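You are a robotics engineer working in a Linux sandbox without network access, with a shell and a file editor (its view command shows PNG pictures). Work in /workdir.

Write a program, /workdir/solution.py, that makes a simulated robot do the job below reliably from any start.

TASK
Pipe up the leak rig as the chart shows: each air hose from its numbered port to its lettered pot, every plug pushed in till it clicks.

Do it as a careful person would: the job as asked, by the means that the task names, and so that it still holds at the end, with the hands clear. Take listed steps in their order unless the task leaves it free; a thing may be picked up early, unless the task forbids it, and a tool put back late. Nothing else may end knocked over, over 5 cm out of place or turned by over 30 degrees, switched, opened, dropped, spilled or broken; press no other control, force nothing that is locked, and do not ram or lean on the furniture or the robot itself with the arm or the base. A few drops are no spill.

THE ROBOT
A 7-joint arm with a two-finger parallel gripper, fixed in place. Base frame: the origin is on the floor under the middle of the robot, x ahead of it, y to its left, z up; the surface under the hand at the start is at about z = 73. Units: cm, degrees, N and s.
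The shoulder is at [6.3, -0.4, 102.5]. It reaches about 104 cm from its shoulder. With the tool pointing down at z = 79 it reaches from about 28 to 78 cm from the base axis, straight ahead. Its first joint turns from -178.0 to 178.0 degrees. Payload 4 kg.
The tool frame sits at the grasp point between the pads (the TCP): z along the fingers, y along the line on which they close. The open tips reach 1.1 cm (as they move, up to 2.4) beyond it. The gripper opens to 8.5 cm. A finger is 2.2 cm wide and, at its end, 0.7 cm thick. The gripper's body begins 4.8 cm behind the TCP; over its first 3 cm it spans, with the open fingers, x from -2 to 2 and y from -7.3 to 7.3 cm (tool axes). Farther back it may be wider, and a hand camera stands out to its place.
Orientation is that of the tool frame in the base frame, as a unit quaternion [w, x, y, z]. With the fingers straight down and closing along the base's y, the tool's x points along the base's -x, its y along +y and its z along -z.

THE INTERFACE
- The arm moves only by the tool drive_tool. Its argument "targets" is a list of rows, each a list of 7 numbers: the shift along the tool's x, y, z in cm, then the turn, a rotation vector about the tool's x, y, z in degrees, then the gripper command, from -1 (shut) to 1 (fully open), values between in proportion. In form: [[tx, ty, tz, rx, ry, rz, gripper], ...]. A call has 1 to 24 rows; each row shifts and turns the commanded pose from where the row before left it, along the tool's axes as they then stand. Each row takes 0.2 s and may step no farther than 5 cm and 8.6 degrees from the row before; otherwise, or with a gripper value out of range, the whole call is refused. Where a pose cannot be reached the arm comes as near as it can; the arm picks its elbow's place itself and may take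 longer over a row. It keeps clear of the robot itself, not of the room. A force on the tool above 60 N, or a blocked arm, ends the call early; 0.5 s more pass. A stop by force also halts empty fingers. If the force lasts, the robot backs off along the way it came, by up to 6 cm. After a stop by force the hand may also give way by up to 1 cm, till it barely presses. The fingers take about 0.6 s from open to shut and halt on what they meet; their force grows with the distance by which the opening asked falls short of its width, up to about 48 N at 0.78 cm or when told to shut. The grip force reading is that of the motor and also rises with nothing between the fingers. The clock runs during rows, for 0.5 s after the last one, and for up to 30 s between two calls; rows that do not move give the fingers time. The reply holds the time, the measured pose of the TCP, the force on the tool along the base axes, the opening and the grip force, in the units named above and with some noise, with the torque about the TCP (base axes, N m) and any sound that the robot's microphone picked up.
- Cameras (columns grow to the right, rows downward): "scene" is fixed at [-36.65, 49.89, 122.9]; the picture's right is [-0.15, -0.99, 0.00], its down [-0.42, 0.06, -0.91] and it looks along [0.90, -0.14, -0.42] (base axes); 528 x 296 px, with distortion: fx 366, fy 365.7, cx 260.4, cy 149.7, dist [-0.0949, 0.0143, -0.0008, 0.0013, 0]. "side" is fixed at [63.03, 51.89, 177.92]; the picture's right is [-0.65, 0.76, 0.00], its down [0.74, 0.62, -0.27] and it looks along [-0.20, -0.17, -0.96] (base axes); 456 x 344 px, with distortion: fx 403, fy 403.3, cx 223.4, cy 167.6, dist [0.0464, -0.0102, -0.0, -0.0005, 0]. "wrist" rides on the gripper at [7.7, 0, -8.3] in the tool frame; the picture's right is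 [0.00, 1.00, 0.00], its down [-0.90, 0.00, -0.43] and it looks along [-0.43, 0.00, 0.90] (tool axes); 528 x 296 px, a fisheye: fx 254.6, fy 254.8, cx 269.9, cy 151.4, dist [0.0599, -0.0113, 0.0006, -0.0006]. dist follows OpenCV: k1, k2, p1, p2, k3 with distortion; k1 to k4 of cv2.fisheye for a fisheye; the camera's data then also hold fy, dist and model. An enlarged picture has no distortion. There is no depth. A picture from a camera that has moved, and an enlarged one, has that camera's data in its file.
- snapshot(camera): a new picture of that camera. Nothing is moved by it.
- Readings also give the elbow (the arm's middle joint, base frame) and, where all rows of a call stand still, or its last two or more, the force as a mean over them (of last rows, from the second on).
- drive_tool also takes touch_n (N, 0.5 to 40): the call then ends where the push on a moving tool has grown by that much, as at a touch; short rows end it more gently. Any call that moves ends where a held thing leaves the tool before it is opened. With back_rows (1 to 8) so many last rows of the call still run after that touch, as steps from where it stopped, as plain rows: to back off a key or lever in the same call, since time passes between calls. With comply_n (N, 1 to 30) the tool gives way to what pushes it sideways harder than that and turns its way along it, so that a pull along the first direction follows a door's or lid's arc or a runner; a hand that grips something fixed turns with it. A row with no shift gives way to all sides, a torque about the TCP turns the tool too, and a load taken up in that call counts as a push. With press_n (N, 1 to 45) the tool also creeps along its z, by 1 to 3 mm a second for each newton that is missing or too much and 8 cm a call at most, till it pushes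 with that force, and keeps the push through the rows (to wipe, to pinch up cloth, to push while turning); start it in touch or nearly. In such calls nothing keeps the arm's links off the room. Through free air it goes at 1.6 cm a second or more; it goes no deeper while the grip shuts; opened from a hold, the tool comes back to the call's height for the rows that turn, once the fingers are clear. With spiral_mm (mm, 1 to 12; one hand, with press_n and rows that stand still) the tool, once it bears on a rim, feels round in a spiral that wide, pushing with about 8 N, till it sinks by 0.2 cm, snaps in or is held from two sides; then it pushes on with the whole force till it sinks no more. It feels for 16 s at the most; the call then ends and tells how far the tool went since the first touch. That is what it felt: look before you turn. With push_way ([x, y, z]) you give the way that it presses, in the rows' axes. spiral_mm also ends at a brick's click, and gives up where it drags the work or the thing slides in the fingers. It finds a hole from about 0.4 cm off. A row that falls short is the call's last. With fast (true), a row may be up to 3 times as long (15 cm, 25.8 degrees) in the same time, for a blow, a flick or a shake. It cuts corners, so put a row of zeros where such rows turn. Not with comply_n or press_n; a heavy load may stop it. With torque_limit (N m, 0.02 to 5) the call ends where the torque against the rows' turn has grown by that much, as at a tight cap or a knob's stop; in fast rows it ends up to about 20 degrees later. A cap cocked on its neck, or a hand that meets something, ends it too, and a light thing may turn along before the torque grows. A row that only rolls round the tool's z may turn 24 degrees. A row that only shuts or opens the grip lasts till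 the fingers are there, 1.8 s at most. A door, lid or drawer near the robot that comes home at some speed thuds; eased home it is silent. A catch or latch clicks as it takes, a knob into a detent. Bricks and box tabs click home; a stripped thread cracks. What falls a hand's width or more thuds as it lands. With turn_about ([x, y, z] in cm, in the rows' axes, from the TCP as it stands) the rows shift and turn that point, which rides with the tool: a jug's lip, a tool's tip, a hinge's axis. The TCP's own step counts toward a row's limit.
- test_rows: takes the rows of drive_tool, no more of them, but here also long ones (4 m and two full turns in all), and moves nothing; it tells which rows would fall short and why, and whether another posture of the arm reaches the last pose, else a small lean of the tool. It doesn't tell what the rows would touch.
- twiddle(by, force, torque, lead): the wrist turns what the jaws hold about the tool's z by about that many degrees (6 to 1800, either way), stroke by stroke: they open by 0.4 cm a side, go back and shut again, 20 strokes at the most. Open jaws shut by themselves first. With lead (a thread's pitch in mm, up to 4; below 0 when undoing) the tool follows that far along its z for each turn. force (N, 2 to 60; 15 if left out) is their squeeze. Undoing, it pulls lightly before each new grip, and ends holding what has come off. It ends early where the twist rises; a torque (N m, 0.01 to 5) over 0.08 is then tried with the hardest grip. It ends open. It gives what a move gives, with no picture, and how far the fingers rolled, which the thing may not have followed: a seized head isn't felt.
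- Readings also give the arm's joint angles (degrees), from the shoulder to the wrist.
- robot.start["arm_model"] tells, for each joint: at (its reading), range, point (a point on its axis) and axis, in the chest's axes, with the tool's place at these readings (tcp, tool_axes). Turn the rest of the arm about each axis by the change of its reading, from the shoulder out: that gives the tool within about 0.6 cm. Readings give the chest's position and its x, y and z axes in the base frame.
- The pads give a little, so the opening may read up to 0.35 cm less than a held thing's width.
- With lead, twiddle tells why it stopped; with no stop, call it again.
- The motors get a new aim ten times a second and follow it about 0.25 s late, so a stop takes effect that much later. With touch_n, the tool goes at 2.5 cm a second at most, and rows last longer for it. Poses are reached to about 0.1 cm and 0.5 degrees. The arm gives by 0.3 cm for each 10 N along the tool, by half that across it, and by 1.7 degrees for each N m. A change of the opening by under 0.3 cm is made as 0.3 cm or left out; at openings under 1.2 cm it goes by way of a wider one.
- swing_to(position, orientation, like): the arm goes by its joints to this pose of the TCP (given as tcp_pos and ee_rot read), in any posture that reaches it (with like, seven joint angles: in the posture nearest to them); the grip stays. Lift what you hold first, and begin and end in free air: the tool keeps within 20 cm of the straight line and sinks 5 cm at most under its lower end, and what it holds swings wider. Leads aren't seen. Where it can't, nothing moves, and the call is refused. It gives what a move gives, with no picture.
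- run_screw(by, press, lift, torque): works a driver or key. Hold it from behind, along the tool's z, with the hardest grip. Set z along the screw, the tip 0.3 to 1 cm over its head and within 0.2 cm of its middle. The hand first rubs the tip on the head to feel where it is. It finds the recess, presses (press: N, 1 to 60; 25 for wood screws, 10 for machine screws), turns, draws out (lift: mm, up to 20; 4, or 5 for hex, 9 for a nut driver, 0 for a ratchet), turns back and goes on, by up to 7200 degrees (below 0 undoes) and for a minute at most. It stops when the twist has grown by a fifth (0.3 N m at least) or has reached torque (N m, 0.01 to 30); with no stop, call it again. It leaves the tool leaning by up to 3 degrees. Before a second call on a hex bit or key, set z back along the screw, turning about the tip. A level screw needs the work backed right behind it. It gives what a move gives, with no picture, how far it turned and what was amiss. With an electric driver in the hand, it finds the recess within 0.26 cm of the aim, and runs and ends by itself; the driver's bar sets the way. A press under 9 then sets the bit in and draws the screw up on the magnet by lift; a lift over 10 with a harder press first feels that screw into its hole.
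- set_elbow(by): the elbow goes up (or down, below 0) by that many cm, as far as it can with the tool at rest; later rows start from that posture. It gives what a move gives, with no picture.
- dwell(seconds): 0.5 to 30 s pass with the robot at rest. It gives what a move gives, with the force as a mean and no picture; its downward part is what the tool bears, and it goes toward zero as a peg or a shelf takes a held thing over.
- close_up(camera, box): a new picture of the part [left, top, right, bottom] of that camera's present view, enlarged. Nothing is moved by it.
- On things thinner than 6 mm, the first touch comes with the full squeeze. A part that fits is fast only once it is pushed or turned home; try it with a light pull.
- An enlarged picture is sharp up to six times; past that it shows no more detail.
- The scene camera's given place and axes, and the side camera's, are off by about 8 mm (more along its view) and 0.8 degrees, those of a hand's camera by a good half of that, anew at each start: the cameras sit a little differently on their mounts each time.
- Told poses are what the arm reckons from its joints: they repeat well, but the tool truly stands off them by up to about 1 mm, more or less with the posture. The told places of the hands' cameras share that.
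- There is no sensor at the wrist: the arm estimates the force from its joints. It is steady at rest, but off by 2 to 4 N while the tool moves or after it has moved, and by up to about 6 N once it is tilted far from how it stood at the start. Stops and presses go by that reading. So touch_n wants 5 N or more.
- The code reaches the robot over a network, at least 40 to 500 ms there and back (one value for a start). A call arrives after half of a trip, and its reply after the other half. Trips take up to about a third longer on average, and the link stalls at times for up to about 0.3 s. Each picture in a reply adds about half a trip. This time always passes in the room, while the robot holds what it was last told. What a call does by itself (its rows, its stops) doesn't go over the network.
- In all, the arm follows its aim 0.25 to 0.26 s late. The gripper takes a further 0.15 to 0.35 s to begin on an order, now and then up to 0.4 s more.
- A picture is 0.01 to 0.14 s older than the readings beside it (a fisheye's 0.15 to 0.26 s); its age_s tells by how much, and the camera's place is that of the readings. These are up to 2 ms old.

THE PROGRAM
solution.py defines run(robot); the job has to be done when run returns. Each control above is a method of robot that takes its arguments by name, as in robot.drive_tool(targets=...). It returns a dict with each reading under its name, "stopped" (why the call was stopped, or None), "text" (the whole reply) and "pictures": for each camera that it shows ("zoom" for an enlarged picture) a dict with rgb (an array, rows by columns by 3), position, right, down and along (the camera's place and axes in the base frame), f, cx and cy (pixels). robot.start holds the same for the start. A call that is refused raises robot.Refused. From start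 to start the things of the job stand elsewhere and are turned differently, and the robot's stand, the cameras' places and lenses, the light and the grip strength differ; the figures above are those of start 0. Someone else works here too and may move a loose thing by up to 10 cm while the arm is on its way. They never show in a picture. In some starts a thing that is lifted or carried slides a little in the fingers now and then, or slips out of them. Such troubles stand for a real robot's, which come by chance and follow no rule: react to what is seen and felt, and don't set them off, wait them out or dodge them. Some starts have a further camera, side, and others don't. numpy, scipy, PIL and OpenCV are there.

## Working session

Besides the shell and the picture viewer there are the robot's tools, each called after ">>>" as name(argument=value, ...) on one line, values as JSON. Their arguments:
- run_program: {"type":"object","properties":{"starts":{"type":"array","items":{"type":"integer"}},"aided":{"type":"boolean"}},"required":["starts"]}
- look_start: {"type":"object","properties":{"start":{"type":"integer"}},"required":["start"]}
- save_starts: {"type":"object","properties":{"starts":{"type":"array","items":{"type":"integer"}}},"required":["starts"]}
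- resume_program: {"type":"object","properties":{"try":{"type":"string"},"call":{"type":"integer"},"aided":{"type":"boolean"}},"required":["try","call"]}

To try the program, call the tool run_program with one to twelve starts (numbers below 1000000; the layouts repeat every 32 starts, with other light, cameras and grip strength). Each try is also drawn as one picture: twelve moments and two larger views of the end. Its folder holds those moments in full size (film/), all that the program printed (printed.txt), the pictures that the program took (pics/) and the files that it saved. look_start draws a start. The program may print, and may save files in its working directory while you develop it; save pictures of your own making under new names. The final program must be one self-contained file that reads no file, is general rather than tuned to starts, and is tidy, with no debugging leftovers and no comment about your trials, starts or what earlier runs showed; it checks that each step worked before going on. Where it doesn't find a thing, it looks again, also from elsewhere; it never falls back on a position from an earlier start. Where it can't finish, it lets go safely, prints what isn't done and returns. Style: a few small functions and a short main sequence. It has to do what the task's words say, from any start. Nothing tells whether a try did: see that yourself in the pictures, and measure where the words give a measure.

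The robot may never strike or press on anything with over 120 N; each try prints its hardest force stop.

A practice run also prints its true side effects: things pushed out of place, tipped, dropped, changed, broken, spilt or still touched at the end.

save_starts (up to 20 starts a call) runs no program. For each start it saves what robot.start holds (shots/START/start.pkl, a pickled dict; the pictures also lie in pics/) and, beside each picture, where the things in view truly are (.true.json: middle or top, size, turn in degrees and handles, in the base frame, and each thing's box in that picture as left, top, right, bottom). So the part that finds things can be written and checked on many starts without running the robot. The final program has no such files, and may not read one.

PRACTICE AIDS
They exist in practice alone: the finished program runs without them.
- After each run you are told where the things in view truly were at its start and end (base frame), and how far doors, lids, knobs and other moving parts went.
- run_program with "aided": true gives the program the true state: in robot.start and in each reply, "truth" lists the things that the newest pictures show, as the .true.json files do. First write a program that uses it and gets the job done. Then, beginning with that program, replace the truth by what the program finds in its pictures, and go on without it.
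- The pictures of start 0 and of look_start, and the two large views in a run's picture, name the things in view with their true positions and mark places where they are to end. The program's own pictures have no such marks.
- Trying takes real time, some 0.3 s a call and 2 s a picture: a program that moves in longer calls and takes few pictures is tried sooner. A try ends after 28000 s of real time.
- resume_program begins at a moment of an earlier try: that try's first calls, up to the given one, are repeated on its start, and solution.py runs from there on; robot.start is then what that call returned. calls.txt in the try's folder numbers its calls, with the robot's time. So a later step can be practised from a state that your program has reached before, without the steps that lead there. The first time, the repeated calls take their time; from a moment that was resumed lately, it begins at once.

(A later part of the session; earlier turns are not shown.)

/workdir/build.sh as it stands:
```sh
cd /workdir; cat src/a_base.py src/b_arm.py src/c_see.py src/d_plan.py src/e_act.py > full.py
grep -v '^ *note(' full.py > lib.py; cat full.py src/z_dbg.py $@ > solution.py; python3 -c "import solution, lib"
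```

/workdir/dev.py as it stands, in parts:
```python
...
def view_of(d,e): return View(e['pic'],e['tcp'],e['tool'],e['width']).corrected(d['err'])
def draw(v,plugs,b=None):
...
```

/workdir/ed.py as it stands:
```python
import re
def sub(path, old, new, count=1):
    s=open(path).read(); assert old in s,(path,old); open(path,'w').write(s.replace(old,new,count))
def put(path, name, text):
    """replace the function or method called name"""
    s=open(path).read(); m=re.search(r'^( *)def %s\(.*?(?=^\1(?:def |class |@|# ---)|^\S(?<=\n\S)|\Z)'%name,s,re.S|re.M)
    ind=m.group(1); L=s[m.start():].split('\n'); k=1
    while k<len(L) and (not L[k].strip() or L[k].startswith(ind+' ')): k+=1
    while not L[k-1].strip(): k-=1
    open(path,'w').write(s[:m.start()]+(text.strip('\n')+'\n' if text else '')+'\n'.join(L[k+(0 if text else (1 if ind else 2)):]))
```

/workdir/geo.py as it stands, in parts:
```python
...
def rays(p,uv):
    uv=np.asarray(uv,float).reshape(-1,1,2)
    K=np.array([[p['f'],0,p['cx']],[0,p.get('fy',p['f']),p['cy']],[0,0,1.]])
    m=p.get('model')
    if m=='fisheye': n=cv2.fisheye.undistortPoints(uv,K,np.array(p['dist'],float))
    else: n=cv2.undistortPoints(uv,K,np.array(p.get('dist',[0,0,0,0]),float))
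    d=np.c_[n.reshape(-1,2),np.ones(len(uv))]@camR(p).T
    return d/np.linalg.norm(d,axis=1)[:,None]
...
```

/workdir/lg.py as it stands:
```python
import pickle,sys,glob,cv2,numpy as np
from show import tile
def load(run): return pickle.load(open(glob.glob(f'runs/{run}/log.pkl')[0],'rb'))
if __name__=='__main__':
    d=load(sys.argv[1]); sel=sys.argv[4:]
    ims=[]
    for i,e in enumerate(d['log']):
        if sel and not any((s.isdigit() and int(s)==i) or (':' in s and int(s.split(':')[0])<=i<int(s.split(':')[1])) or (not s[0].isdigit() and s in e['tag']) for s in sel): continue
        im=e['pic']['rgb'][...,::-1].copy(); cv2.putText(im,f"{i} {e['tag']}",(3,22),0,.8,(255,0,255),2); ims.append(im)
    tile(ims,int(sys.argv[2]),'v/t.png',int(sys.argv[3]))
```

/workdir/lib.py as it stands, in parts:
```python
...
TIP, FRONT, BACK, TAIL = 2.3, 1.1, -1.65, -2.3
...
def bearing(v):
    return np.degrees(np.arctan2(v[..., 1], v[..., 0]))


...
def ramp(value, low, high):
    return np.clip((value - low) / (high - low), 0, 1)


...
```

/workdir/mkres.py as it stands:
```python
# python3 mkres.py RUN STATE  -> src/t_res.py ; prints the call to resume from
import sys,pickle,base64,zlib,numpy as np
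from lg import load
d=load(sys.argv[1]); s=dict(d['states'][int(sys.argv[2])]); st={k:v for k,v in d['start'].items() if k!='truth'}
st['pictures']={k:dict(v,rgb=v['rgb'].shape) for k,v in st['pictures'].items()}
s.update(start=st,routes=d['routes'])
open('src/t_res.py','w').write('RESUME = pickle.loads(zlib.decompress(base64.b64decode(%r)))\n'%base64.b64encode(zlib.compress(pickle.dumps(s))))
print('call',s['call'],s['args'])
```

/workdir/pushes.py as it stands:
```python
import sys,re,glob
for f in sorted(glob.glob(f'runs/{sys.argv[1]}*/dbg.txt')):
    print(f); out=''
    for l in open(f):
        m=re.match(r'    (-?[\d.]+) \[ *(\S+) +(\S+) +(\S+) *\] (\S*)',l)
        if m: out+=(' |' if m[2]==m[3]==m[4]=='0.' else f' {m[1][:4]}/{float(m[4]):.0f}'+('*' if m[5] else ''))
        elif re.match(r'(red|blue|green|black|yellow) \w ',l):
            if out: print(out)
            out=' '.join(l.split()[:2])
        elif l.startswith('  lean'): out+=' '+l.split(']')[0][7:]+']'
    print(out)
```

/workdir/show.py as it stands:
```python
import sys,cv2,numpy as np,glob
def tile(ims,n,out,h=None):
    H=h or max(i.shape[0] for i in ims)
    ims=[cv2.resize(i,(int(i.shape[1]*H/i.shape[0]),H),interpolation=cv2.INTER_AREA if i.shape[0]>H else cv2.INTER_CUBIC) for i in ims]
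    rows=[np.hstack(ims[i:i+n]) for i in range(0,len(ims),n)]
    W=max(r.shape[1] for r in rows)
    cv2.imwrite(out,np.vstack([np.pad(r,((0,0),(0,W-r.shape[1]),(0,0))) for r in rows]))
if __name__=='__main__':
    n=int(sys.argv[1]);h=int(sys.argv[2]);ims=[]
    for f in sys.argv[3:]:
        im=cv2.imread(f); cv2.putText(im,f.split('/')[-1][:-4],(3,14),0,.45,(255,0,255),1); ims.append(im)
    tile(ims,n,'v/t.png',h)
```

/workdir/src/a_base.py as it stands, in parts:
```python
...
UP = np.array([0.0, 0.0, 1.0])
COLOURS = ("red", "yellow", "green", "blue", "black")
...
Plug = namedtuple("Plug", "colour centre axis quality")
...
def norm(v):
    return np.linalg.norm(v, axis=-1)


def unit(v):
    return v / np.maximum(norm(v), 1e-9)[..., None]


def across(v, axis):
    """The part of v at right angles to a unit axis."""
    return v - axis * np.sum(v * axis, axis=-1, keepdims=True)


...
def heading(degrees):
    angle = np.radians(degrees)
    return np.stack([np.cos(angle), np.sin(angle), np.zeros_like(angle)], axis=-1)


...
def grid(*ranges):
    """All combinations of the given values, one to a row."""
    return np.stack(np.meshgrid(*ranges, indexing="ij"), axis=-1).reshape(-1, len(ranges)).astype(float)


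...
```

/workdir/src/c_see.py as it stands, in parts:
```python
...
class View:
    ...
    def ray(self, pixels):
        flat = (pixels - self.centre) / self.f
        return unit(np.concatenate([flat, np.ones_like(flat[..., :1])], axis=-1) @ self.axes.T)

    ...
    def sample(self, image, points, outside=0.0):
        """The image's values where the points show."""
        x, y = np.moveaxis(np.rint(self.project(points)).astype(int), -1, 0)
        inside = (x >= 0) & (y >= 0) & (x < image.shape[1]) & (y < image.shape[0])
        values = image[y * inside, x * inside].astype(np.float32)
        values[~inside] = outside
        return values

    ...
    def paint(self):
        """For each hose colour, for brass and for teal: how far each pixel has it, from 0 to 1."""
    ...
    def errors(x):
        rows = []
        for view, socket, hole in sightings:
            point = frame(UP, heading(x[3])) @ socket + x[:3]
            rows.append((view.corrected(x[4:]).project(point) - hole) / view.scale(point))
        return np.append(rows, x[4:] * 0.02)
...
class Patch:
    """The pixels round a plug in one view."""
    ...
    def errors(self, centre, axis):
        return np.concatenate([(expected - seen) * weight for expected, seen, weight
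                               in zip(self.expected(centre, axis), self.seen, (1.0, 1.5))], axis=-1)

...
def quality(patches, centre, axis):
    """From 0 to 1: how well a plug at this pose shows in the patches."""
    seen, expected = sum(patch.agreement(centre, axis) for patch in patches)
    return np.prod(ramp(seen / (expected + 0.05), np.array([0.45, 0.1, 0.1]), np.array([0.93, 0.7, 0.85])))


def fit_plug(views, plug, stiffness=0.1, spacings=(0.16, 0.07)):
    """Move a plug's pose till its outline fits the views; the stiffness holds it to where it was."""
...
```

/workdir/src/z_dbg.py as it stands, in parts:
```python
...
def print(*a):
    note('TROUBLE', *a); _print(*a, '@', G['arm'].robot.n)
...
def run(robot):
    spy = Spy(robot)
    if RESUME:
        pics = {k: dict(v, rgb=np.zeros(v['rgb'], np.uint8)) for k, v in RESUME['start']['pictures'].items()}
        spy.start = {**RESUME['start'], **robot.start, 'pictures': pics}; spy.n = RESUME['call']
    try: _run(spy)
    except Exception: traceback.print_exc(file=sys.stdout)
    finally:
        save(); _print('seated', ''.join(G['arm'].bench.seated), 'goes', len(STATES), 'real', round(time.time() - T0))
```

```bash
cd /workdir && cat > src/t_one.py <<'E'
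_inspect = inspect_rig
def inspect_rig(arm, bench):
    _inspect(arm, bench); raise KeyError('end of experiment')
E
cat > d.sh <<'E'
for r in "$@"; do grep -v '^    -\?[0-9]' runs/$r/dbg.txt | sed 's/array(//g; s/\])/]/g; s/  */ /g; s/\[ /[/g' | cut -c1-230; done
E
python3 - <<'E'
from ed import *
sub('src/z_dbg.py',"except Exception: traceback.print_exc(file=sys.stdout)","except KeyError as e:\n        if 'experiment' not in str(e): traceback.print_exc(file=sys.stdout)\n    except Exception: traceback.print_exc(file=sys.stdout)")
E
python3 mkres.py 018_start0 1; sh build.sh src/t_res.py src/t_one.py
```

```text
call 131 ('yellow', '2', 'D')
```

>>> resume_program(try="018_start0", call=131, aided=true)

```text
start 0: the program ran to its end; ended at 765 s after 320 calls; force stops 0; side effects: none; picture: runs/024_start0/film.png
truly, at the start (base frame, cm): air hose middle [21.2, 58.3, 73.3]; hose plug middle [24.6, 49.2, 73.7], turned 48.0 degrees; hose plug middle [28.2, 51.6, 73.7], turned 57.0 degrees; air hose middle [65.4, 17.0, 73.3]; hose plug middle [56.2, 20.2, 73.7], turned -134.0 degrees; hose plug middle [58.5, 23.9, 73.7], turned 91.0 degrees; air hose middle [23.5, 65.1, 73.3]; hose plug middle [29.4, 57.5, 73.7], turned 83.0 degrees; hose plug middle [32.2, 60.9, 73.7], turned -158.0 degrees; air hose middle [81.0, 27.7, 73.3]; hose plug middle [71.6, 30.0, 73.7], turned -169.0 degrees; hose plug middle [73.6, 33.9, 73.7], turned 75.0 degrees; air hose middle [30.7, 70.4, 73.3]; hose plug middle [35.8, 62.2, 73.7], turned 83.0 degrees; hose plug middle [38.9, 65.3, 73.7], turned 162.0 degrees
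truly, at the end (base frame, cm): air hose middle [21.2, 58.3, 73.3]; hose plug middle [24.6, 49.2, 73.7], turned 48.0 degrees; hose plug middle [28.2, 51.6, 73.7], turned 57.0 degrees; air hose middle [46.9, 38.4, 83.3]; hose plug middle [55.8, 41.7, 80.1], turned -56.0 degrees; hose plug middle [38.2, 41.0, 78.1], turned 131.0 degrees; air hose middle [23.5, 65.1, 73.3]; hose plug middle [29.4, 57.5, 73.7], turned 83.0 degrees; hose plug middle [32.2, 60.9, 73.7], turned -158.0 degrees; air hose middle [81.0, 27.7, 73.3]; hose plug middle [71.6, 30.0, 73.7], turned -169.0 degrees; hose plug middle [73.6, 33.9, 73.7], turned 75.0 degrees; air hose middle [30.7, 70.4, 73.3]; hose plug middle [35.8, 62.2, 73.7], turned 83.0 degrees; hose plug middle [38.9, 65.3, 73.7], turned 162.0 degrees; hose chart middle [55.4, 74.0, 86.3], turned -29.0 degrees
yellow hose, socket 2: the plug did not click into socket 2 @ 216
yellow hose, socket 2: the plug did not click into socket 2 @ 370
seated D2 goes 3 real 580
```

```bash
cd /workdir; sh d.sh 024_start0; python3 pushes.py 024; python3 lg.py 024_start0 5 300 S- look_at_hold pick
```

```text
== state 0 call 131 t=268 real=71
yellow 2 [([25.88, 9.91, 0.98], [0.76, -0.59, -0.27], 1.0)] (58, 3.4, -0.11, [0.3, -1. ], 1.0, 3.2, [31., 67., -0., 49., 19., 67., -124.])
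 look [-0.02 0.06 -0.05] [-0.02 -0. 0.03] 1.0 1 [-0.1 -0.1 0.09]
 short [-0.03 -0.01 0.01] [-0.2 2.6 0.5]
 look [-0.01 0.03 0.08] [-0.01 0. 0.02] 1.0 1 [-0.08 -0.13 0.01]
 look [-0.05 0.02 0.1 ] [-0.01 -0. 0.02] 1.0 1 [-0.05 -0.07 -0.08]
 lean [-1. 0.09 0. ] far end [6. 13. 6.05] [77. 66. 0. 61. 42. 94. 40.] 1.3
 carry shift [0. 0. 0.] jump 17.0
 look [0.11 0. 0.08] [-0.04 -0.01 0.05] 1.0 1 [0.03 0.01 0.1 ]
 !! drive_tool stopped in row 3: the held thing left the tool; the commanded pose is now the measured one @ 212
TROUBLE yellow hose, socket 2: the plug did not click into socket 2
== state 1 call 234 t=436 real=258
yellow 2 [([18.24, 13.65, 0.9 ], [0.37, 0.92, -0.15], 1.0)] (66, 2.0, -0.25, [-0., -1.], 0.9, 6.9, [23., 56., -0., 76., -24., 35., 14.])
 look [0.02 0.06 -0.06] [-0.03 -0. 0.06] 1.0 1 [0. -0.09 0.16]
 short [-0. -0.02 0.02] [1. 0.1 -0.5]
 look [0.01 0.04 0.08] [-0.03 -0. 0.07] 1.0 1 [0. -0.13 0.08]
 look [0.04 0.08 0.09] [-0.06 -0.01 0.12] 1.0 1 [0.04 -0.06 0.03]
 lean [-1. -0.08 0. ] far end [6. 13. 6.05] [80. 63. 0. 71. 48. 87. 39.] 1.1
 carry shift [0. 0. 0.] jump 8.0
 look [-0.04 -0. 0.01] [-0.04 -0.01 0.06] 1.0 1 [0.07 -0.03 -0.03]
TROUBLE yellow hose, socket 2: the plug did not click into socket 2
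== state 2 call 375 t=631 real=461
yellow 2 [([0.28, 1.3 , 4.96], [-0.54, 0.82, -0.2 ], 1.0)] (35, 3.4, -0.01, [0.7, -0.7], 1.0, 0.9, [24., 44., 0., 123., 69., -37., -19.])
 look [0.02 -0.1 -0.03] [-0.02 -0.01 0.01] 1.0 1 [-0.08 -0.05 0.16]
 short [-0.05 0.02 0.07] [0.2 -1.4 -0.7]
 look [-0.02 -0. 0.06] [-0. -0. 0.] 1.0 1 [-0.05 -0.04 0.11]
 look [-0.11 0.02 0.18] [0.01 0. -0. ] 1.0 1 [-0.01 -0.04 0.05]
 lean [-1. -0.08 0. ] far end [6. 13. 6.05] [61. 52. -19. 80. 48. 76. 41.] 0.9
 carry shift [0. 0. 0.] jump 14.0
 look [-0.04 -0.07 0.13] [0.04 -0. -0.03] 1.0 1 [0.08 0.05 -0.06]
 heard snap @ 434
 home D [0.06 -0.06 -0.02] [-0.04 -0.01 -1. ] 0.83
 home 2 [0.06 0. -0.15] [0.03 -0.01 -1. ] 0.94
runs/024_start0/dbg.txt
yellow 2 [-1.    0.09  0.  ] | -0.0/0 0.11/4 0.1/7 0.11/10 0.1/13 | 0.02/-0 0.18/1 0.24/3 0.28/5 0.3/8 0.32/12 0.36/14 0.42/20 0.53/25 0.54/30 0.54/34 0.54/40 0.58/43 0.68/46 | 0.3/0 0.42/2 0.44/6 0.45/7 0.54/10 0.59/13 0.65/17 0.67/22
yellow 2 [-1.   -0.08  0.  ] | 0.02/1 0.11/3 0.1/8 0.1/11 0.11/14 | -0.0/0 0.18/-1 0.19/2 0.23/5 0.24/8 0.23/11 0.23/15 | -0.0/-1 0.12/4 0.12/8 0.13/11 0.13/15 | -0.0/1 0.14/3 0.14/9 0.15/12 | -0.0/0 0.11/1 0.12/7 0.12/9 0.12/13 | 0.02/-0 0.15/2 0.15/6 0.15/10 0.15/14 | 0.0/0 0.1/3 0.1/9 0.1/12 | 0.06/-1 0.24/-0 0.32/2 0.35/6 0.39/9 0.4/12 0.47/15 0.5/19 0.55/23 0.63/27 0.69/31 0.72/36 0.77/40 0.95/43 | 0.27/-1 0.47/1 0.71/0 0.92/-0 1.12/-0 1.35/-0 1.51/-1 1.72/1 1.91/1
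yellow 2 [-1.   -0.08  0.  ] | -0.0/-0 0.1/-1 0.29/1 0.33/4 0.41/6 0.45/8 0.67/9 0.69/11 0.73/14 0.77/19 0.82/22 0.93/25 0.93/29 0.96/33 1.39/32*
```

View /workdir/v/t.png

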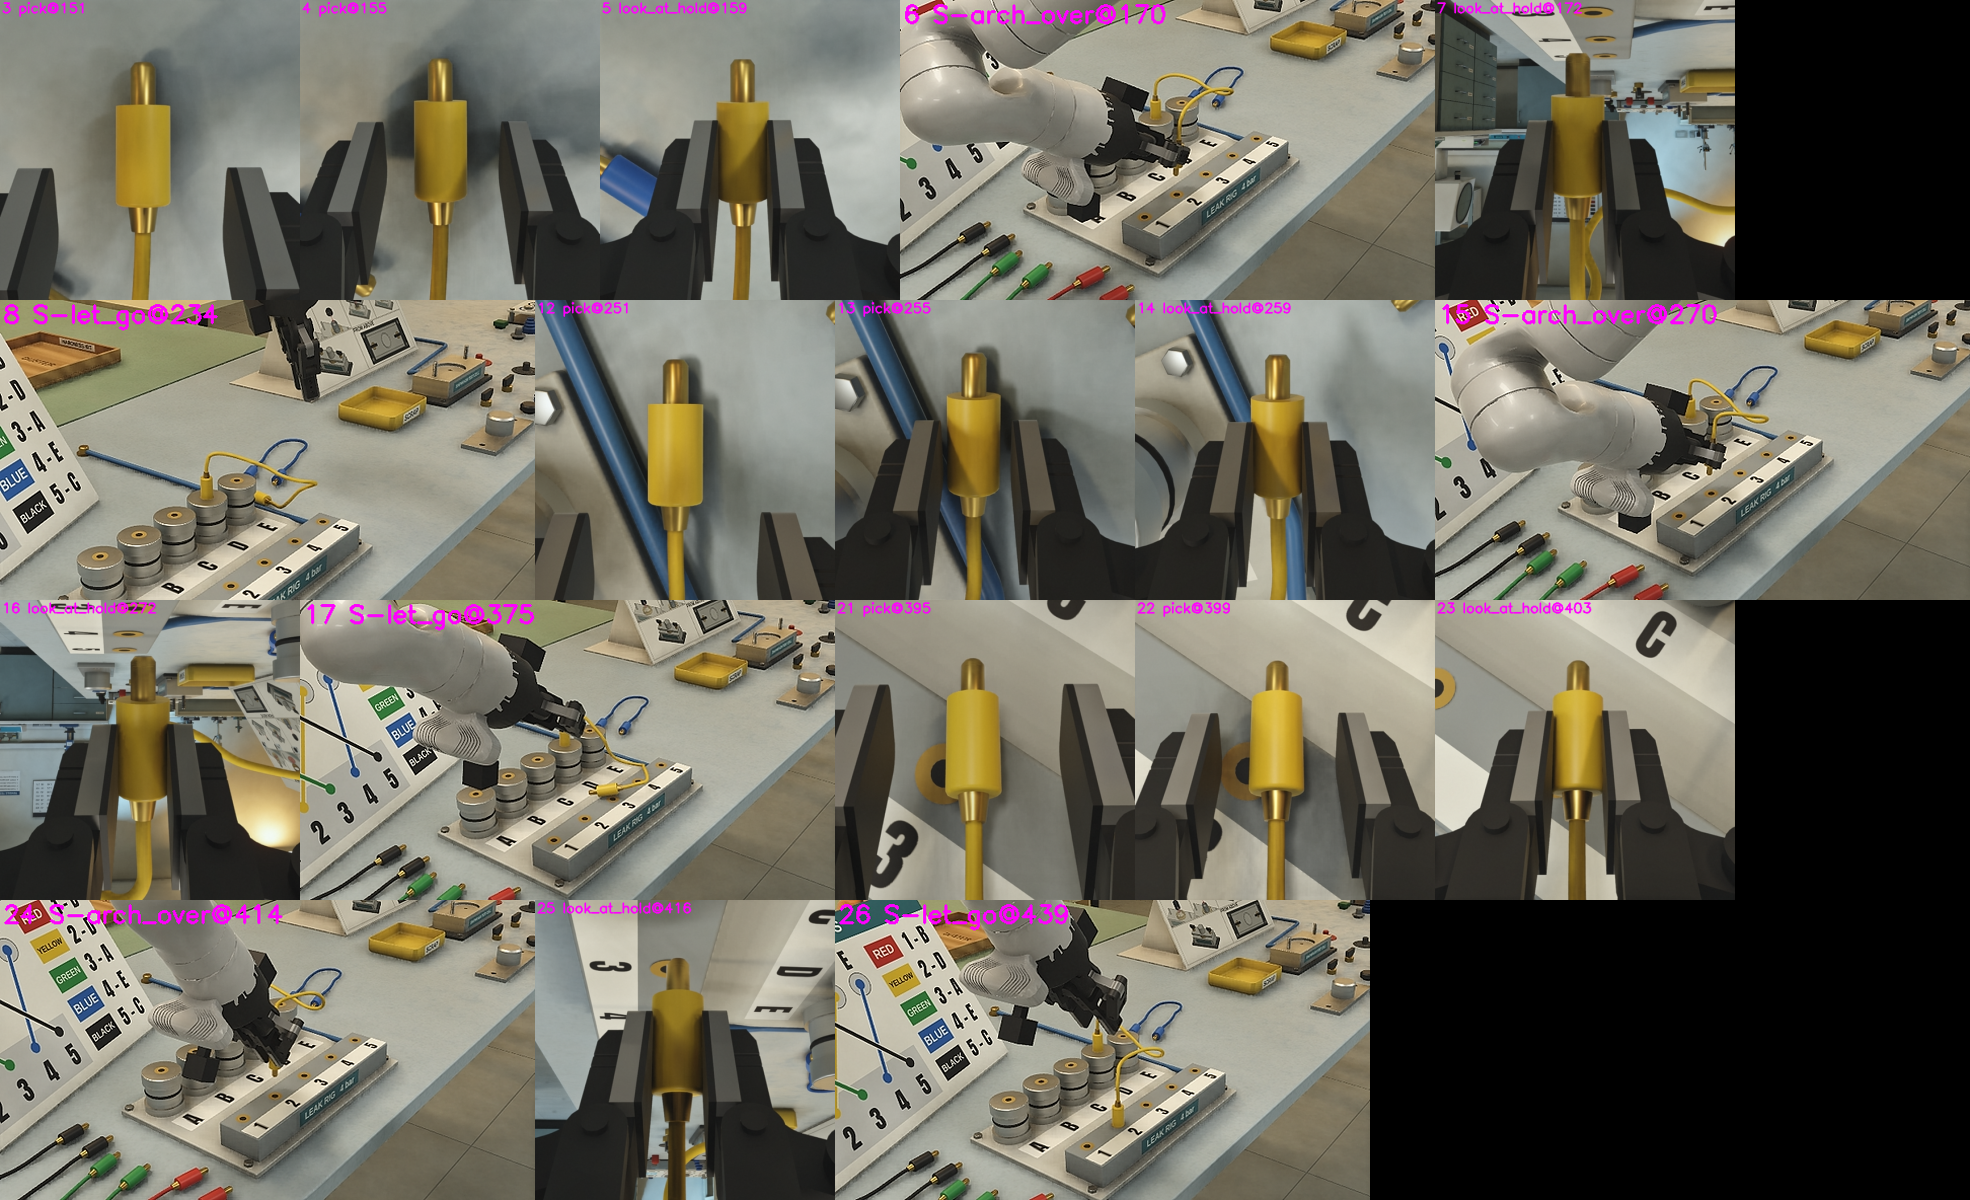

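```bash
cd /workdir && cat > ax.py <<'E'
from dev import *
for run in ('024_start0','018_start0'):
  d=load(run)
  for i,e in enumerate(d['log']):
    if e['tag'].startswith(('pick','look_at_hold')):
        p=e['tcp']+e['tool']@[0,0,2.]
        t=min([t for t in e['truth'] if t['name']=='hose plug'],key=lambda t:norm(t['centre']-p))
        print(run,i,e['tag'],{k:v for k,v in t.items() if k not in('box','name')}, 'toolz', e['tool'][:,2])
E
python3 ax.py | head -16 | cut -c1-330
```

```text
024_start0 3 pick@151 {'centre': [67.8, 25.6, 74.0], 'size': [1.5, 1.5, 4.6], 'yaw': -88.0, 'tilt': 76, 'foot_top_z': [72.7, 75.3]} toolz [ 0.13 -0.27 -0.95]
024_start0 4 pick@155 {'centre': [67.8, 25.6, 74.0], 'size': [1.5, 1.5, 4.6], 'yaw': -88.0, 'tilt': 76, 'foot_top_z': [72.7, 75.3]} toolz [ 0.13 -0.23 -0.96]
024_start0 5 look_at_hold@159 {'centre': [67.2, 25.6, 78.0], 'size': [1.5, 1.5, 4.6], 'yaw': -90.0, 'tilt': 77, 'foot_top_z': [76.7, 79.2]} toolz [ 0.13 -0.23 -0.96]
024_start0 7 look_at_hold@172 {'centre': [38.2, 40.9, 82.1], 'size': [1.5, 1.5, 4.6], 'yaw': 139.0, 'tilt': 8, 'foot_top_z': [79.7, 84.5]} toolz [ 0.54 -0.64 -0.55]
024_start0 12 pick@251 {'centre': [65.0, 33.6, 73.9], 'size': [1.5, 1.5, 4.6], 'yaw': -167.0, 'tilt': 81, 'foot_top_z': [72.8, 75.0]} toolz [ 0.16  0.32 -0.94]
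024_start0 13 pick@255 {'centre': [65.0, 33.6, 73.9], 'size': [1.5, 1.5, 4.6], 'yaw': -167.0, 'tilt': 81, 'foot_top_z': [72.8, 75.0]} toolz [ 0.09  0.3  -0.95]
024_start0 14 look_at_hold@259 {'centre': [65.4, 32.6, 77.8], 'size': [1.5, 1.5, 4.6], 'yaw': -175.0, 'tilt': 82, 'foot_top_z': [76.7, 78.9]} toolz [ 0.09  0.3  -0.95]
024_start0 16 look_at_hold@272 {'centre': [38.1, 40.9, 82.2], 'size': [1.5, 1.5, 4.6], 'yaw': -28.0, 'tilt': 12, 'foot_top_z': [79.7, 84.6]} toolz [ 0.65 -0.55 -0.52]
024_start0 21 pick@395 {'centre': [43.4, 37.5, 77.9], 'size': [1.5, 1.5, 4.6], 'yaw': 53.0, 'tilt': 79, 'foot_top_z': [76.6, 79.2]} toolz [ 0.14  0.68 -0.72]
024_start0 22 pick@399 {'centre': [43.4, 37.5, 77.9], 'size': [1.5, 1.5, 4.6], 'yaw': 53.0, 'tilt': 79, 'foot_top_z': [76.6, 79.2]} toolz [ 0.13  0.66 -0.74]
024_start0 23 look_at_hold@403 {'centre': [43.4, 37.5, 81.8], 'size': [1.5, 1.5, 4.6], 'yaw': 52.0, 'tilt': 79, 'foot_top_z': [80.6, 83.1]} toolz [ 0.13  0.66 -0.74]
024_start0 25 look_at_hold@416 {'centre': [38.2, 40.9, 82.2], 'size': [1.5, 1.5, 4.6], 'yaw': 131.0, 'tilt': 4, 'foot_top_z': [79.8, 84.5]} toolz [ 0.45 -0.37 -0.82]
018_start0 19 pick@87 {'centre': [56.2, 20.2, 73.7], 'size': [1.5, 1.5, 4.6], 'yaw': -134.0, 'tilt': 90, 'foot_top_z': [73.0, 74.5]} toolz [-0.54  0.34 -0.77]
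018_start0 20 look_at_hold@93 {'centre': [56.1, 20.1, 77.7], 'size': [1.5, 1.5, 4.6], 'yaw': -131.0, 'tilt': 90, 'foot_top_z': [77.0, 78.5]} toolz [-0.54  0.33 -0.77]
018_start0 22 look_at_hold@110 {'centre': [55.8, 41.7, 84.2], 'size': [1.5, 1.5, 4.6], 'yaw': -51.0, 'tilt': 2, 'foot_top_z': [81.9, 86.6]} toolz [ 0.49 -0.59 -0.64]
018_start0 27 pick@151 {'centre': [66.4, 27.8, 73.9], 'size': [1.5, 1.5, 4.6], 'yaw': -5.0, 'tilt': 81, 'foot_top_z': [72.5, 75.3]} toolz [ 0.24 -0.56 -0.8 ]Exception ignored on flushing sys.stdout:
BrokenPipeError: [Errno 32] Broken pipe
```

```bash
cd /workdir && cat > ax.py <<'E'
from dev import *
import pickle
S=[]
for run in ('024_start0','018_start0','018_start5'):
  d=load(run)
  for i,e in enumerate(d['log']):
    if e['tag'].startswith(('pick','look_at_hold')) and e['truth']:
        p=e['tcp']+e['tool']@[0,0,2.]
        T=[t for t in e['truth'] if t['name']=='hose plug']
        if not T: continue
        v=view_of(d,e); mid=v.ray(np.array(v.rgb.shape[1::-1])/2.)
        t=min(T,key=lambda t:norm(across(t['centre']-v.position,mid))); c=np.array(t['centre'])
        col=max(COLOURS,key=lambda k:v.sample(v.paint[k],c+grid(*[(-.3,0,.3)]*3)).mean())
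        tilt=t.get('tilt',0)
        if tilt<50: ax=-UP
        else:
            best=None
            for a in range(0,360,15):
                ax=heading(np.array(a*1.))*np.sin(np.radians(tilt))-UP*np.cos(np.radians(tilt))
                err=np.sum(Patch(v,col,.2,c).errors(c,ax)**2)
                if best is None or err<best[0]: best=(err,ax)
            ax=best[1]
        f=fit_plug([v],Plug(col,c,ax,0),.3,(.16,.06))
        ft=np.degrees(np.arccos(-f.axis[2])); va=np.degrees(np.arccos(f.axis@unit(c-v.position)))
        print(run,i,e['tag'],col,'tilt',tilt,'fit',ft.round(1),'view angle',va.round(),'q',f.quality.round(2),'d',((f.centre-c)@v.axes).round(2),'w',e['width'])
        S.append(dict(run=run,i=i,view=v,plug=f,tilt=tilt,c=c))
pickle.dump(S,open('close.pkl','wb'))
ims=[cv2.resize(draw(s['view'],[s['plug']])[20:-20,100:-100],None,fx=2,fy=2,interpolation=cv2.INTER_NEAREST) for s in [S[k] for k in (1,5,9,23,30,39)]]
tile(ims,6,'v/t.png',800)
E
python3 ax.py; python3 -c "
from lg import load
print(load('024_start0')['log'][3]['pic']['rgb'].shape)"
```

```text
024_start0 3 pick@151 yellow tilt 76 fit 72.1 view angle 87.0 q 1.0 d [ 0.1  -0.05 -0.12] w 3.64
024_start0 4 pick@155 yellow tilt 76 fit 69.8 view angle 91.0 q 1.0 d [ 0.13 -0.06  0.01] w 3.32
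024_start0 5 look_at_hold@159 yellow tilt 77 fit 70.3 view angle 92.0 q 1.0 d [ 0.07 -0.07  0.14] w 1.48
024_start0 7 look_at_hold@172 yellow tilt 8 fit 4.5 view angle 86.0 q 1.0 d [-0.01  0.07 -0.03] w 1.48
024_start0 12 pick@251 yellow tilt 81 fit 76.0 view angle 87.0 q 1.0 d [ 0.09  0.08 -0.23] w 3.56
024_start0 13 pick@255 yellow tilt 81 fit 67.8 view angle 90.0 q 1.0 d [0.13 0.05 0.02] w 1.96
024_start0 14 look_at_hold@259 yellow tilt 82 fit 67.5 view angle 89.0 q 1.0 d [0.06 0.06 0.07] w 1.48
024_start0 16 look_at_hold@272 yellow tilt 12 fit 6.1 view angle 86.0 q 1.0 d [0.03 0.07 0.11] w 1.48
024_start0 21 pick@395 yellow tilt 79 fit 76.4 view angle 70.0 q 1.0 d [ 0.05 -0.   -0.18] w 3.64
024_start0 22 pick@399 yellow tilt 79 fit 77.2 view angle 71.0 q 1.0 d [ 0.04  0.01 -0.06] w 3.32
024_start0 23 look_at_hold@403 yellow tilt 79 fit 80.2 view angle 73.0 q 1.0 d [0.03 0.05 0.26] w 1.48
024_start0 25 look_at_hold@416 yellow tilt 4 fit 5.6 view angle 76.0 q 1.0 d [-0.05  0.07  0.2 ] w 1.48
018_start0 19 pick@87 yellow tilt 90 fit 89.9 view angle 87.0 q 1.0 d [-0.08 -0.03 -0.09] w 3.64
018_start0 20 look_at_hold@93 yellow tilt 90 fit 90.6 view angle 88.0 q 1.0 d [-0.03 -0.01  0.05] w 1.48
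018_start0 22 look_at_hold@110 yellow tilt 2 fit 1.4 view angle 87.0 q 1.0 d [-0.05  0.16  0.14] w 1.48
018_start0 27 pick@151 yellow tilt 81 fit 79.2 view angle 81.0 q 1.0 d [ 0.06 -0.06 -0.12] w 3.64
018_start0 28 look_at_hold@157 yellow tilt 75 fit 75.8 view angle 83.0 q 1.0 d [ 0.1  -0.01  0.09] w 1.48
018_start0 33 pick@182 yellow tilt 28 fit 28.6 view angle 65.0 q 1.0 d [ 0.06 -0.05 -0.04] w 3.64
018_start0 38 pick@210 yellow tilt 54 fit 53.7 view angle 71.0 q 1.0 d [ 0.17 -0.06 -0.11] w 3.56
018_start0 43 pick@236 yellow tilt 69 fit 68.2 view angle 82.0 q 1.0 d [ 0.05 -0.04 -0.14] w 3.56
018_start0 44 look_at_hold@242 yellow tilt 81 fit 75.4 view angle 92.0 q 0.94 d [ 0.14 -0.    0.18] w 1.52
018_start0 46 look_at_hold@255 yellow tilt 9 fit 1.5 view angle 90.0 q 1.0 d [-0.08  0.07 -0.13] w 1.48
018_start0 54 pick@348 black tilt 90 fit 87.8 view angle 59.0 q 1.0 d [-0.05  0.16 -0.18] w 3.56
018_start0 60 pick@390 black tilt 87 fit 85.7 view angle 75.0 q 1.0 d [ 0.15  0.02 -0.1 ] w 3.64
018_start0 61 look_at_hold@396 black tilt 87 fit 90.0 view angle 77.0 q 0.99 d [ 0.09 -0.    0.03] w 1.48
018_start0 63 look_at_hold@413 black tilt 2 fit 1.4 view angle 76.0 q 0.95 d [ 0.08 -0.01 -0.05] w 1.48
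018_start0 68 pick@452 black tilt 86 fit 85.6 view angle 87.0 q 0.92 d [ 0.07 -0.04 -0.03] w 3.64
018_start0 69 look_at_hold@458 black tilt 86 fit 86.0 view angle 87.0 q 0.97 d [ 0.12  0.04 -0.01] w 1.48
018_start0 71 look_at_hold@471 black tilt 1 fit 1.9 view angle 85.0 q 1.0 d [-0.    0.06  0.09] w 1.48
018_start0 79 pick@522 red tilt 90 fit 92.4 view angle 85.0 q 1.0 d [ 0.12 -0.01  0.14] w 3.6
018_start0 80 look_at_hold@528 red tilt 90 fit 90.9 view angle 79.0 q 0.95 d [0.11 0.   0.06] w 1.48
018_start0 82 look_at_hold@545 red tilt 0 fit 13.9 view angle 92.0 q 0.48 d [0.24 0.15 0.44] w 1.48
018_start0 87 pick@608 red tilt 78 fit 78.9 view angle 75.0 q 1.0 d [0.11 0.14 0.27] w 3.56
018_start0 88 look_at_hold@614 red tilt 78 fit 80.3 view angle 75.0 q 1.0 d [0.11 0.1  0.12] w 1.48
018_start0 90 look_at_hold@627 red tilt 1 fit 8.0 view angle 81.0 q 0.86 d [-0.12  0.04  0.14] w 1.48
018_start0 98 pick@683 green tilt 90 fit 89.0 view angle 87.0 q 1.0 d [ 0.07 -0.06  0.02] w 3.56
018_start0 99 look_at_hold@689 green tilt 90 fit 89.3 view angle 87.0 q 0.83 d [ 0.14 -0.    0.05] w 1.48
018_start0 105 pick@728 green tilt 66 fit 66.7 view angle 72.0 q 1.0 d [0.1  0.07 0.12] w 3.56
018_start0 106 look_at_hold@734 green tilt 71 fit 75.2 view angle 82.0 q 0.86 d [0.15 0.04 0.11] w 1.48
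018_start0 108 look_at_hold@751 green tilt 1 fit 2.1 view angle 79.0 q 0.32 d [0.14 0.07 0.06] w 1.48
018_start0 113 pick@791 green tilt 90 fit 90.6 view angle 78.0 q 0.94 d [-0.03  0.12  0.19] w 3.6
018_start0 114 look_at_hold@797 green tilt 90 fit 90.4 view angle 74.0 q 0.89 d [-0.03  0.08  0.07] w 1.48
018_start0 116 look_at_hold@810 green tilt 0 fit 1.8 view angle 75.0 q 0.39 d [0.1  0.03 0.11] w 1.48
018_start0 124 pick@861 blue tilt 90 fit 89.8 view angle 72.0 q 1.0 d [0.14 0.1  0.01] w 3.56
018_start0 130 pick@906 blue tilt 88 fit 88.6 view angle 77.0 q 1.0 d [ 0.17 -0.04  0.09] w 3.64
018_start0 131 look_at_hold@912 blue tilt 89 fit 90.4 view angle 75.0 q 0.96 d [ 0.1  -0.07  0.13] w 1.48
018_start0 133 look_at_hold@929 blue tilt 2 fit 18.2 view angle 92.0 q 0.84 d [-0.11 -0.22 -0.42] w 1.48
018_start0 138 pick@994 blue tilt 90 fit 90.5 view angle 78.0 q 1.0 d [0.17 0.04 0.08] w 3.64
018_start0 139 look_at_hold@1000 blue tilt 90 fit 92.0 view angle 75.0 q 0.9 d [0.09 0.02 0.09] w 1.48
018_start0 145 pick@1037 blue tilt 69 fit 69.8 view angle 78.0 q 1.0 d [ 0.12 -0.07 -0.02] w 3.56
018_start0 146 look_at_hold@1043 blue tilt 69 fit 72.3 view angle 83.0 q 1.0 d [ 0.16 -0.1   0.02] w 1.48
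018_start0 148 look_at_hold@1056 blue tilt 1 fit 1.0 view angle 82.0 q 1.0 d [ 0.12  0.09 -0.1 ] w 1.48
018_start5 19 pick@87 yellow tilt 90 fit 89.1 view angle 76.0 q 1.0 d [ 0.03 -0.16  0.11] w 3.56
018_start5 20 look_at_hold@93 yellow tilt 90 fit 90.2 view angle 74.0 q 1.0 d [-0.04 -0.13  0.21] w 1.49
018_start5 22 look_at_hold@110 yellow tilt 0 fit 1.7 view angle 75.0 q 0.88 d [-0.04 -0.02 -0.09] w 1.49
018_start5 27 pick@176 yellow tilt 76 fit 72.4 view angle 75.0 q 1.0 d [ 0.07  0.09 -0.3 ] w 3.56
018_start5 32 pick@198 yellow tilt 80 fit 77.3 view angle 74.0 q 1.0 d [ 0.11  0.06 -0.2 ] w 3.63
018_start5 37 pick@222 yellow tilt 69 fit 57.5 view angle 100.0 q 1.0 d [0.07 0.09 0.18] w 3.56
018_start5 51 pick@300 yellow tilt 65 fit 63.8 view angle 66.0 q 1.0 d [-0.13 -0.09 -0.21] w 3.56
(528, 528, 3)
```

View /workdir/v/t.png

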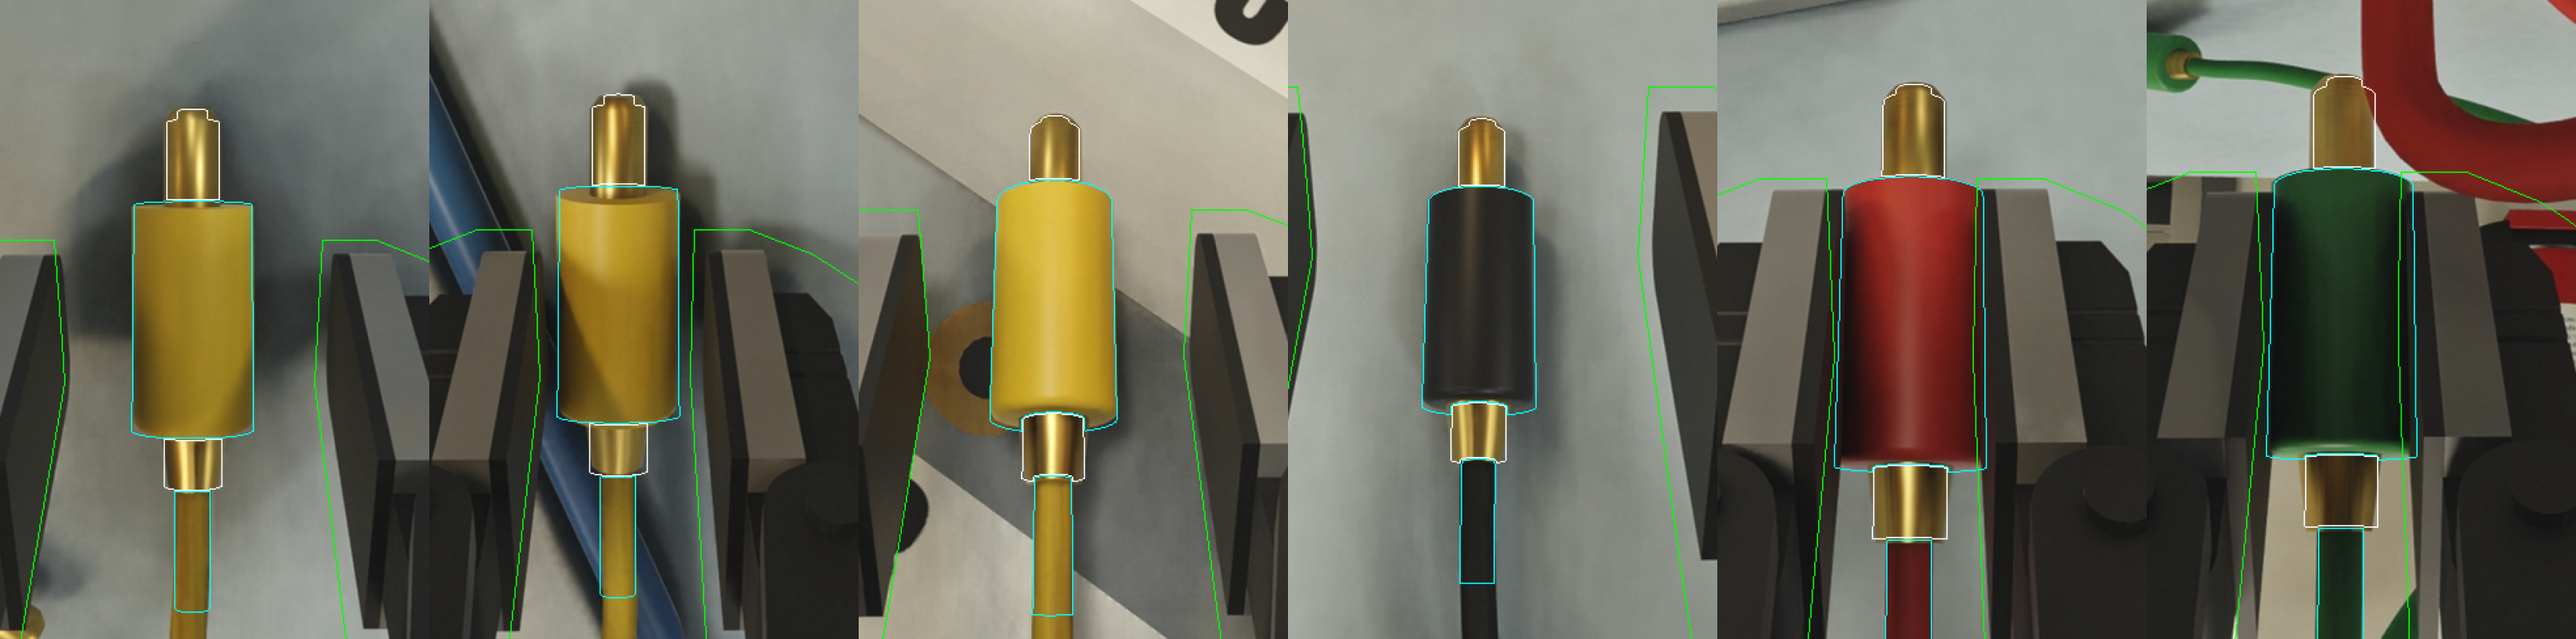

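```bash
cd /workdir && cat > shape.py <<'E'
from dev import *
import lib,pickle
S=[s for s in pickle.load(open('close.pkl','rb')) if s['plug'].quality>.88 and s['tilt']>50]
P0=dict(back=-1.65,fil=.1,r2=.62,R=.75,front=1.1,rn=.34,rt=.24,ch=.15,t1=.31,t2=.37,rh=.24)
def make(P):
    def silhouette(origin, rays, centre, axis, blur):
        offset, cosine = centre - origin, axis @ rays.T
        sine = np.sqrt(np.clip(1 - cosine ** 2, 1e-3, 1))
        aside = np.abs(np.cross(axis, offset) @ rays.T) / sine
        along = (cosine * (offset @ rays.T) - np.sum(axis * offset, axis=-1, keepdims=True)) / sine
        def part(start, end, radius):
            rim = np.sqrt(np.clip(radius ** 2 - aside ** 2, 0, None)) * np.abs(cosine)
            inside = np.minimum(radius - aside, rim + np.minimum(end * sine - along, along - start * sine))
            return ramp(inside, -blur, blur)
        barrel, away = np.maximum(part(P['back']+P['fil'], P['front'], P['R']),part(P['back'], P['front'], P['r2'])), cosine > 0
        nose = np.maximum(part(P['front'], TIP - P['ch'], P['rn']), part(P['front'], TIP, P['rt'])) * (1 - barrel * away)
        hose = part(TAIL - 1.4, TAIL, P['rh'])
        tail = np.maximum(part(TAIL, P['back'], P['t1']),part(TAIL+.33, P['back'], P['t2'])) * (1 - np.where(away, hose, barrel))
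        brass = np.maximum(nose, tail)
        return np.maximum(barrel, hose) * (1 - brass), brass
    lib.silhouette=silhouette
def fixed(s):
    p=s['plug']; t=np.radians(s['tilt']); pat=s['pat']
    def pose(x): return p.centre+x[:3], heading(bearing(p.axis)+x[3]*20)*np.sin(t)-UP*np.cos(t)
    s['pose']=pose
    s['x']=least_squares(lambda x:pat.errors(*pose(x)),s.get('x',np.zeros(4)),max_nfev=8).x
def report():
    E=[]
    for s in S:
        f=fit_plug([s['view']],s['plug'],.1,(.12,.06)); E.append(np.degrees(np.arccos(-f.axis[2]))-s['tilt'])
    E=np.array(E); y=np.array([s['plug'].colour=='yellow' for s in S])
    print('yellow',E[y].round(),'\nothers',E[~y].round(),np.sqrt(np.mean(E[y]**2)).round(2),np.sqrt(np.mean(E[~y]**2)).round(2))
report(); make(P0); report()
for s in S: s['pat']=Patch(s['view'],s['plug'].colour,.05,s['plug'].centre,s['plug'].axis)
keys=[k for k in P0 if k not in('R',)]; P=dict(P0)
for it in range(4):
    for s in S: fixed(s)
    def err(v):
        make({**P,**dict(zip(keys,v))}); return np.concatenate([s['pat'].errors(*s['pose'](s['x'])) for s in S])
    v=least_squares(err,[P[k] for k in keys],max_nfev=4,diff_step=1e-2).x; P.update(zip(keys,v)); make(P); print({k:round(float(x),3) for k,x in P.items()})
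report()
E
time python3 shape.py
```

```text
yellow [ -5.  -5.  -7.  -7. -13. -15.  -2.  -2.   2.  -0.   0.  -2.   1.   0.   0.  -6.  -1.   0.  -3.  -4. -13.  -1.] 
others [-3. -1.  2. -1.  0.  2.  5.  1.  3. -1.  1.  1.  1. -0.  1.  2.  0.  2.  0.  3.] 5.93 1.9
yellow [ -4.  -5.  -6.  -6. -13. -15.  -3.  -2.   1.  -0.   1.  -3.  -0.  -1.  -2.  -5.  -2.  -0.  -3.  -4. -13.  -2.] 
others [-4. -4.  0. -1. -0.  1. -1. -1.  1. -1. -1. -1. -1. -2. -1.  0. -1.  0. -1.  2.] 5.8 1.59
{'back': -1.62, 'fil': 0.067, 'r2': 0.625, 'R': 0.75, 'front': 1.101, 'rn': 0.331, 'rt': 0.232, 'ch': 0.129, 't1': 0.324, 't2': 0.373, 'rh': 0.222}
{'back': -1.607, 'fil': 0.062, 'r2': 0.625, 'R': 0.75, 'front': 1.102, 'rn': 0.329, 'rt': 0.226, 'ch': 0.123, 't1': 0.321, 't2': 0.372, 'rh': 0.221}
{'back': -1.6, 'fil': 0.064, 'r2': 0.625, 'R': 0.75, 'front': 1.104, 'rn': 0.328, 'rt': 0.224, 'ch': 0.12, 't1': 0.318, 't2': 0.37, 'rh': 0.221}
{'back': -1.596, 'fil': 0.065, 'r2': 0.623, 'R': 0.75, 'front': 1.106, 'rn': 0.328, 'rt': 0.225, 'ch': 0.119, 't1': 0.317, 't2': 0.369, 'rh': 0.221}
yellow [ -5.  -5.  -5.  -5. -13. -14.  -3.  -2.   0.  -1.   1.  -4.   0.  -1.  -2.  -5.  -1.  -1.  -3.  -4. -11.  -2.] 
others [-4. -2.  2.  1.  2.  1.  1.  0.  2.  0. -0.  0.  0. -2.  1.  1. -0.  2. -0.  2.] 5.64 1.44
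real	0m22.103s
user	0m32.369s
sys	0m2.369s
```

```bash
cd /workdir && cat > v1.py <<'E'
from dev import *
import pickle
S=pickle.load(open('close.pkl','rb'))
ims=[]
for k in (0,1,5,6,57,3,7,31,46):
    s=S[k]; v=s['view']; c=s['plug'].colour; print(k,s['run'],s['i'],c)
    a=np.dstack([v.paint[c]*(c!='yellow'),v.paint[c],v.paint['brass']])*255
    ims.append(np.vstack([v.rgb[20:-20,150:-150,::-1],a[20:-20,150:-150]]).astype(np.uint8))
tile(ims,9,'v/t.png',976)
E
python3 v1.py
```

```text
0 024_start0 3 yellow
1 024_start0 4 yellow
5 024_start0 13 yellow
6 024_start0 14 yellow
57 018_start5 37 yellow
3 024_start0 7 yellow
7 024_start0 16 yellow
31 018_start0 82 red
46 018_start0 133 blue
```

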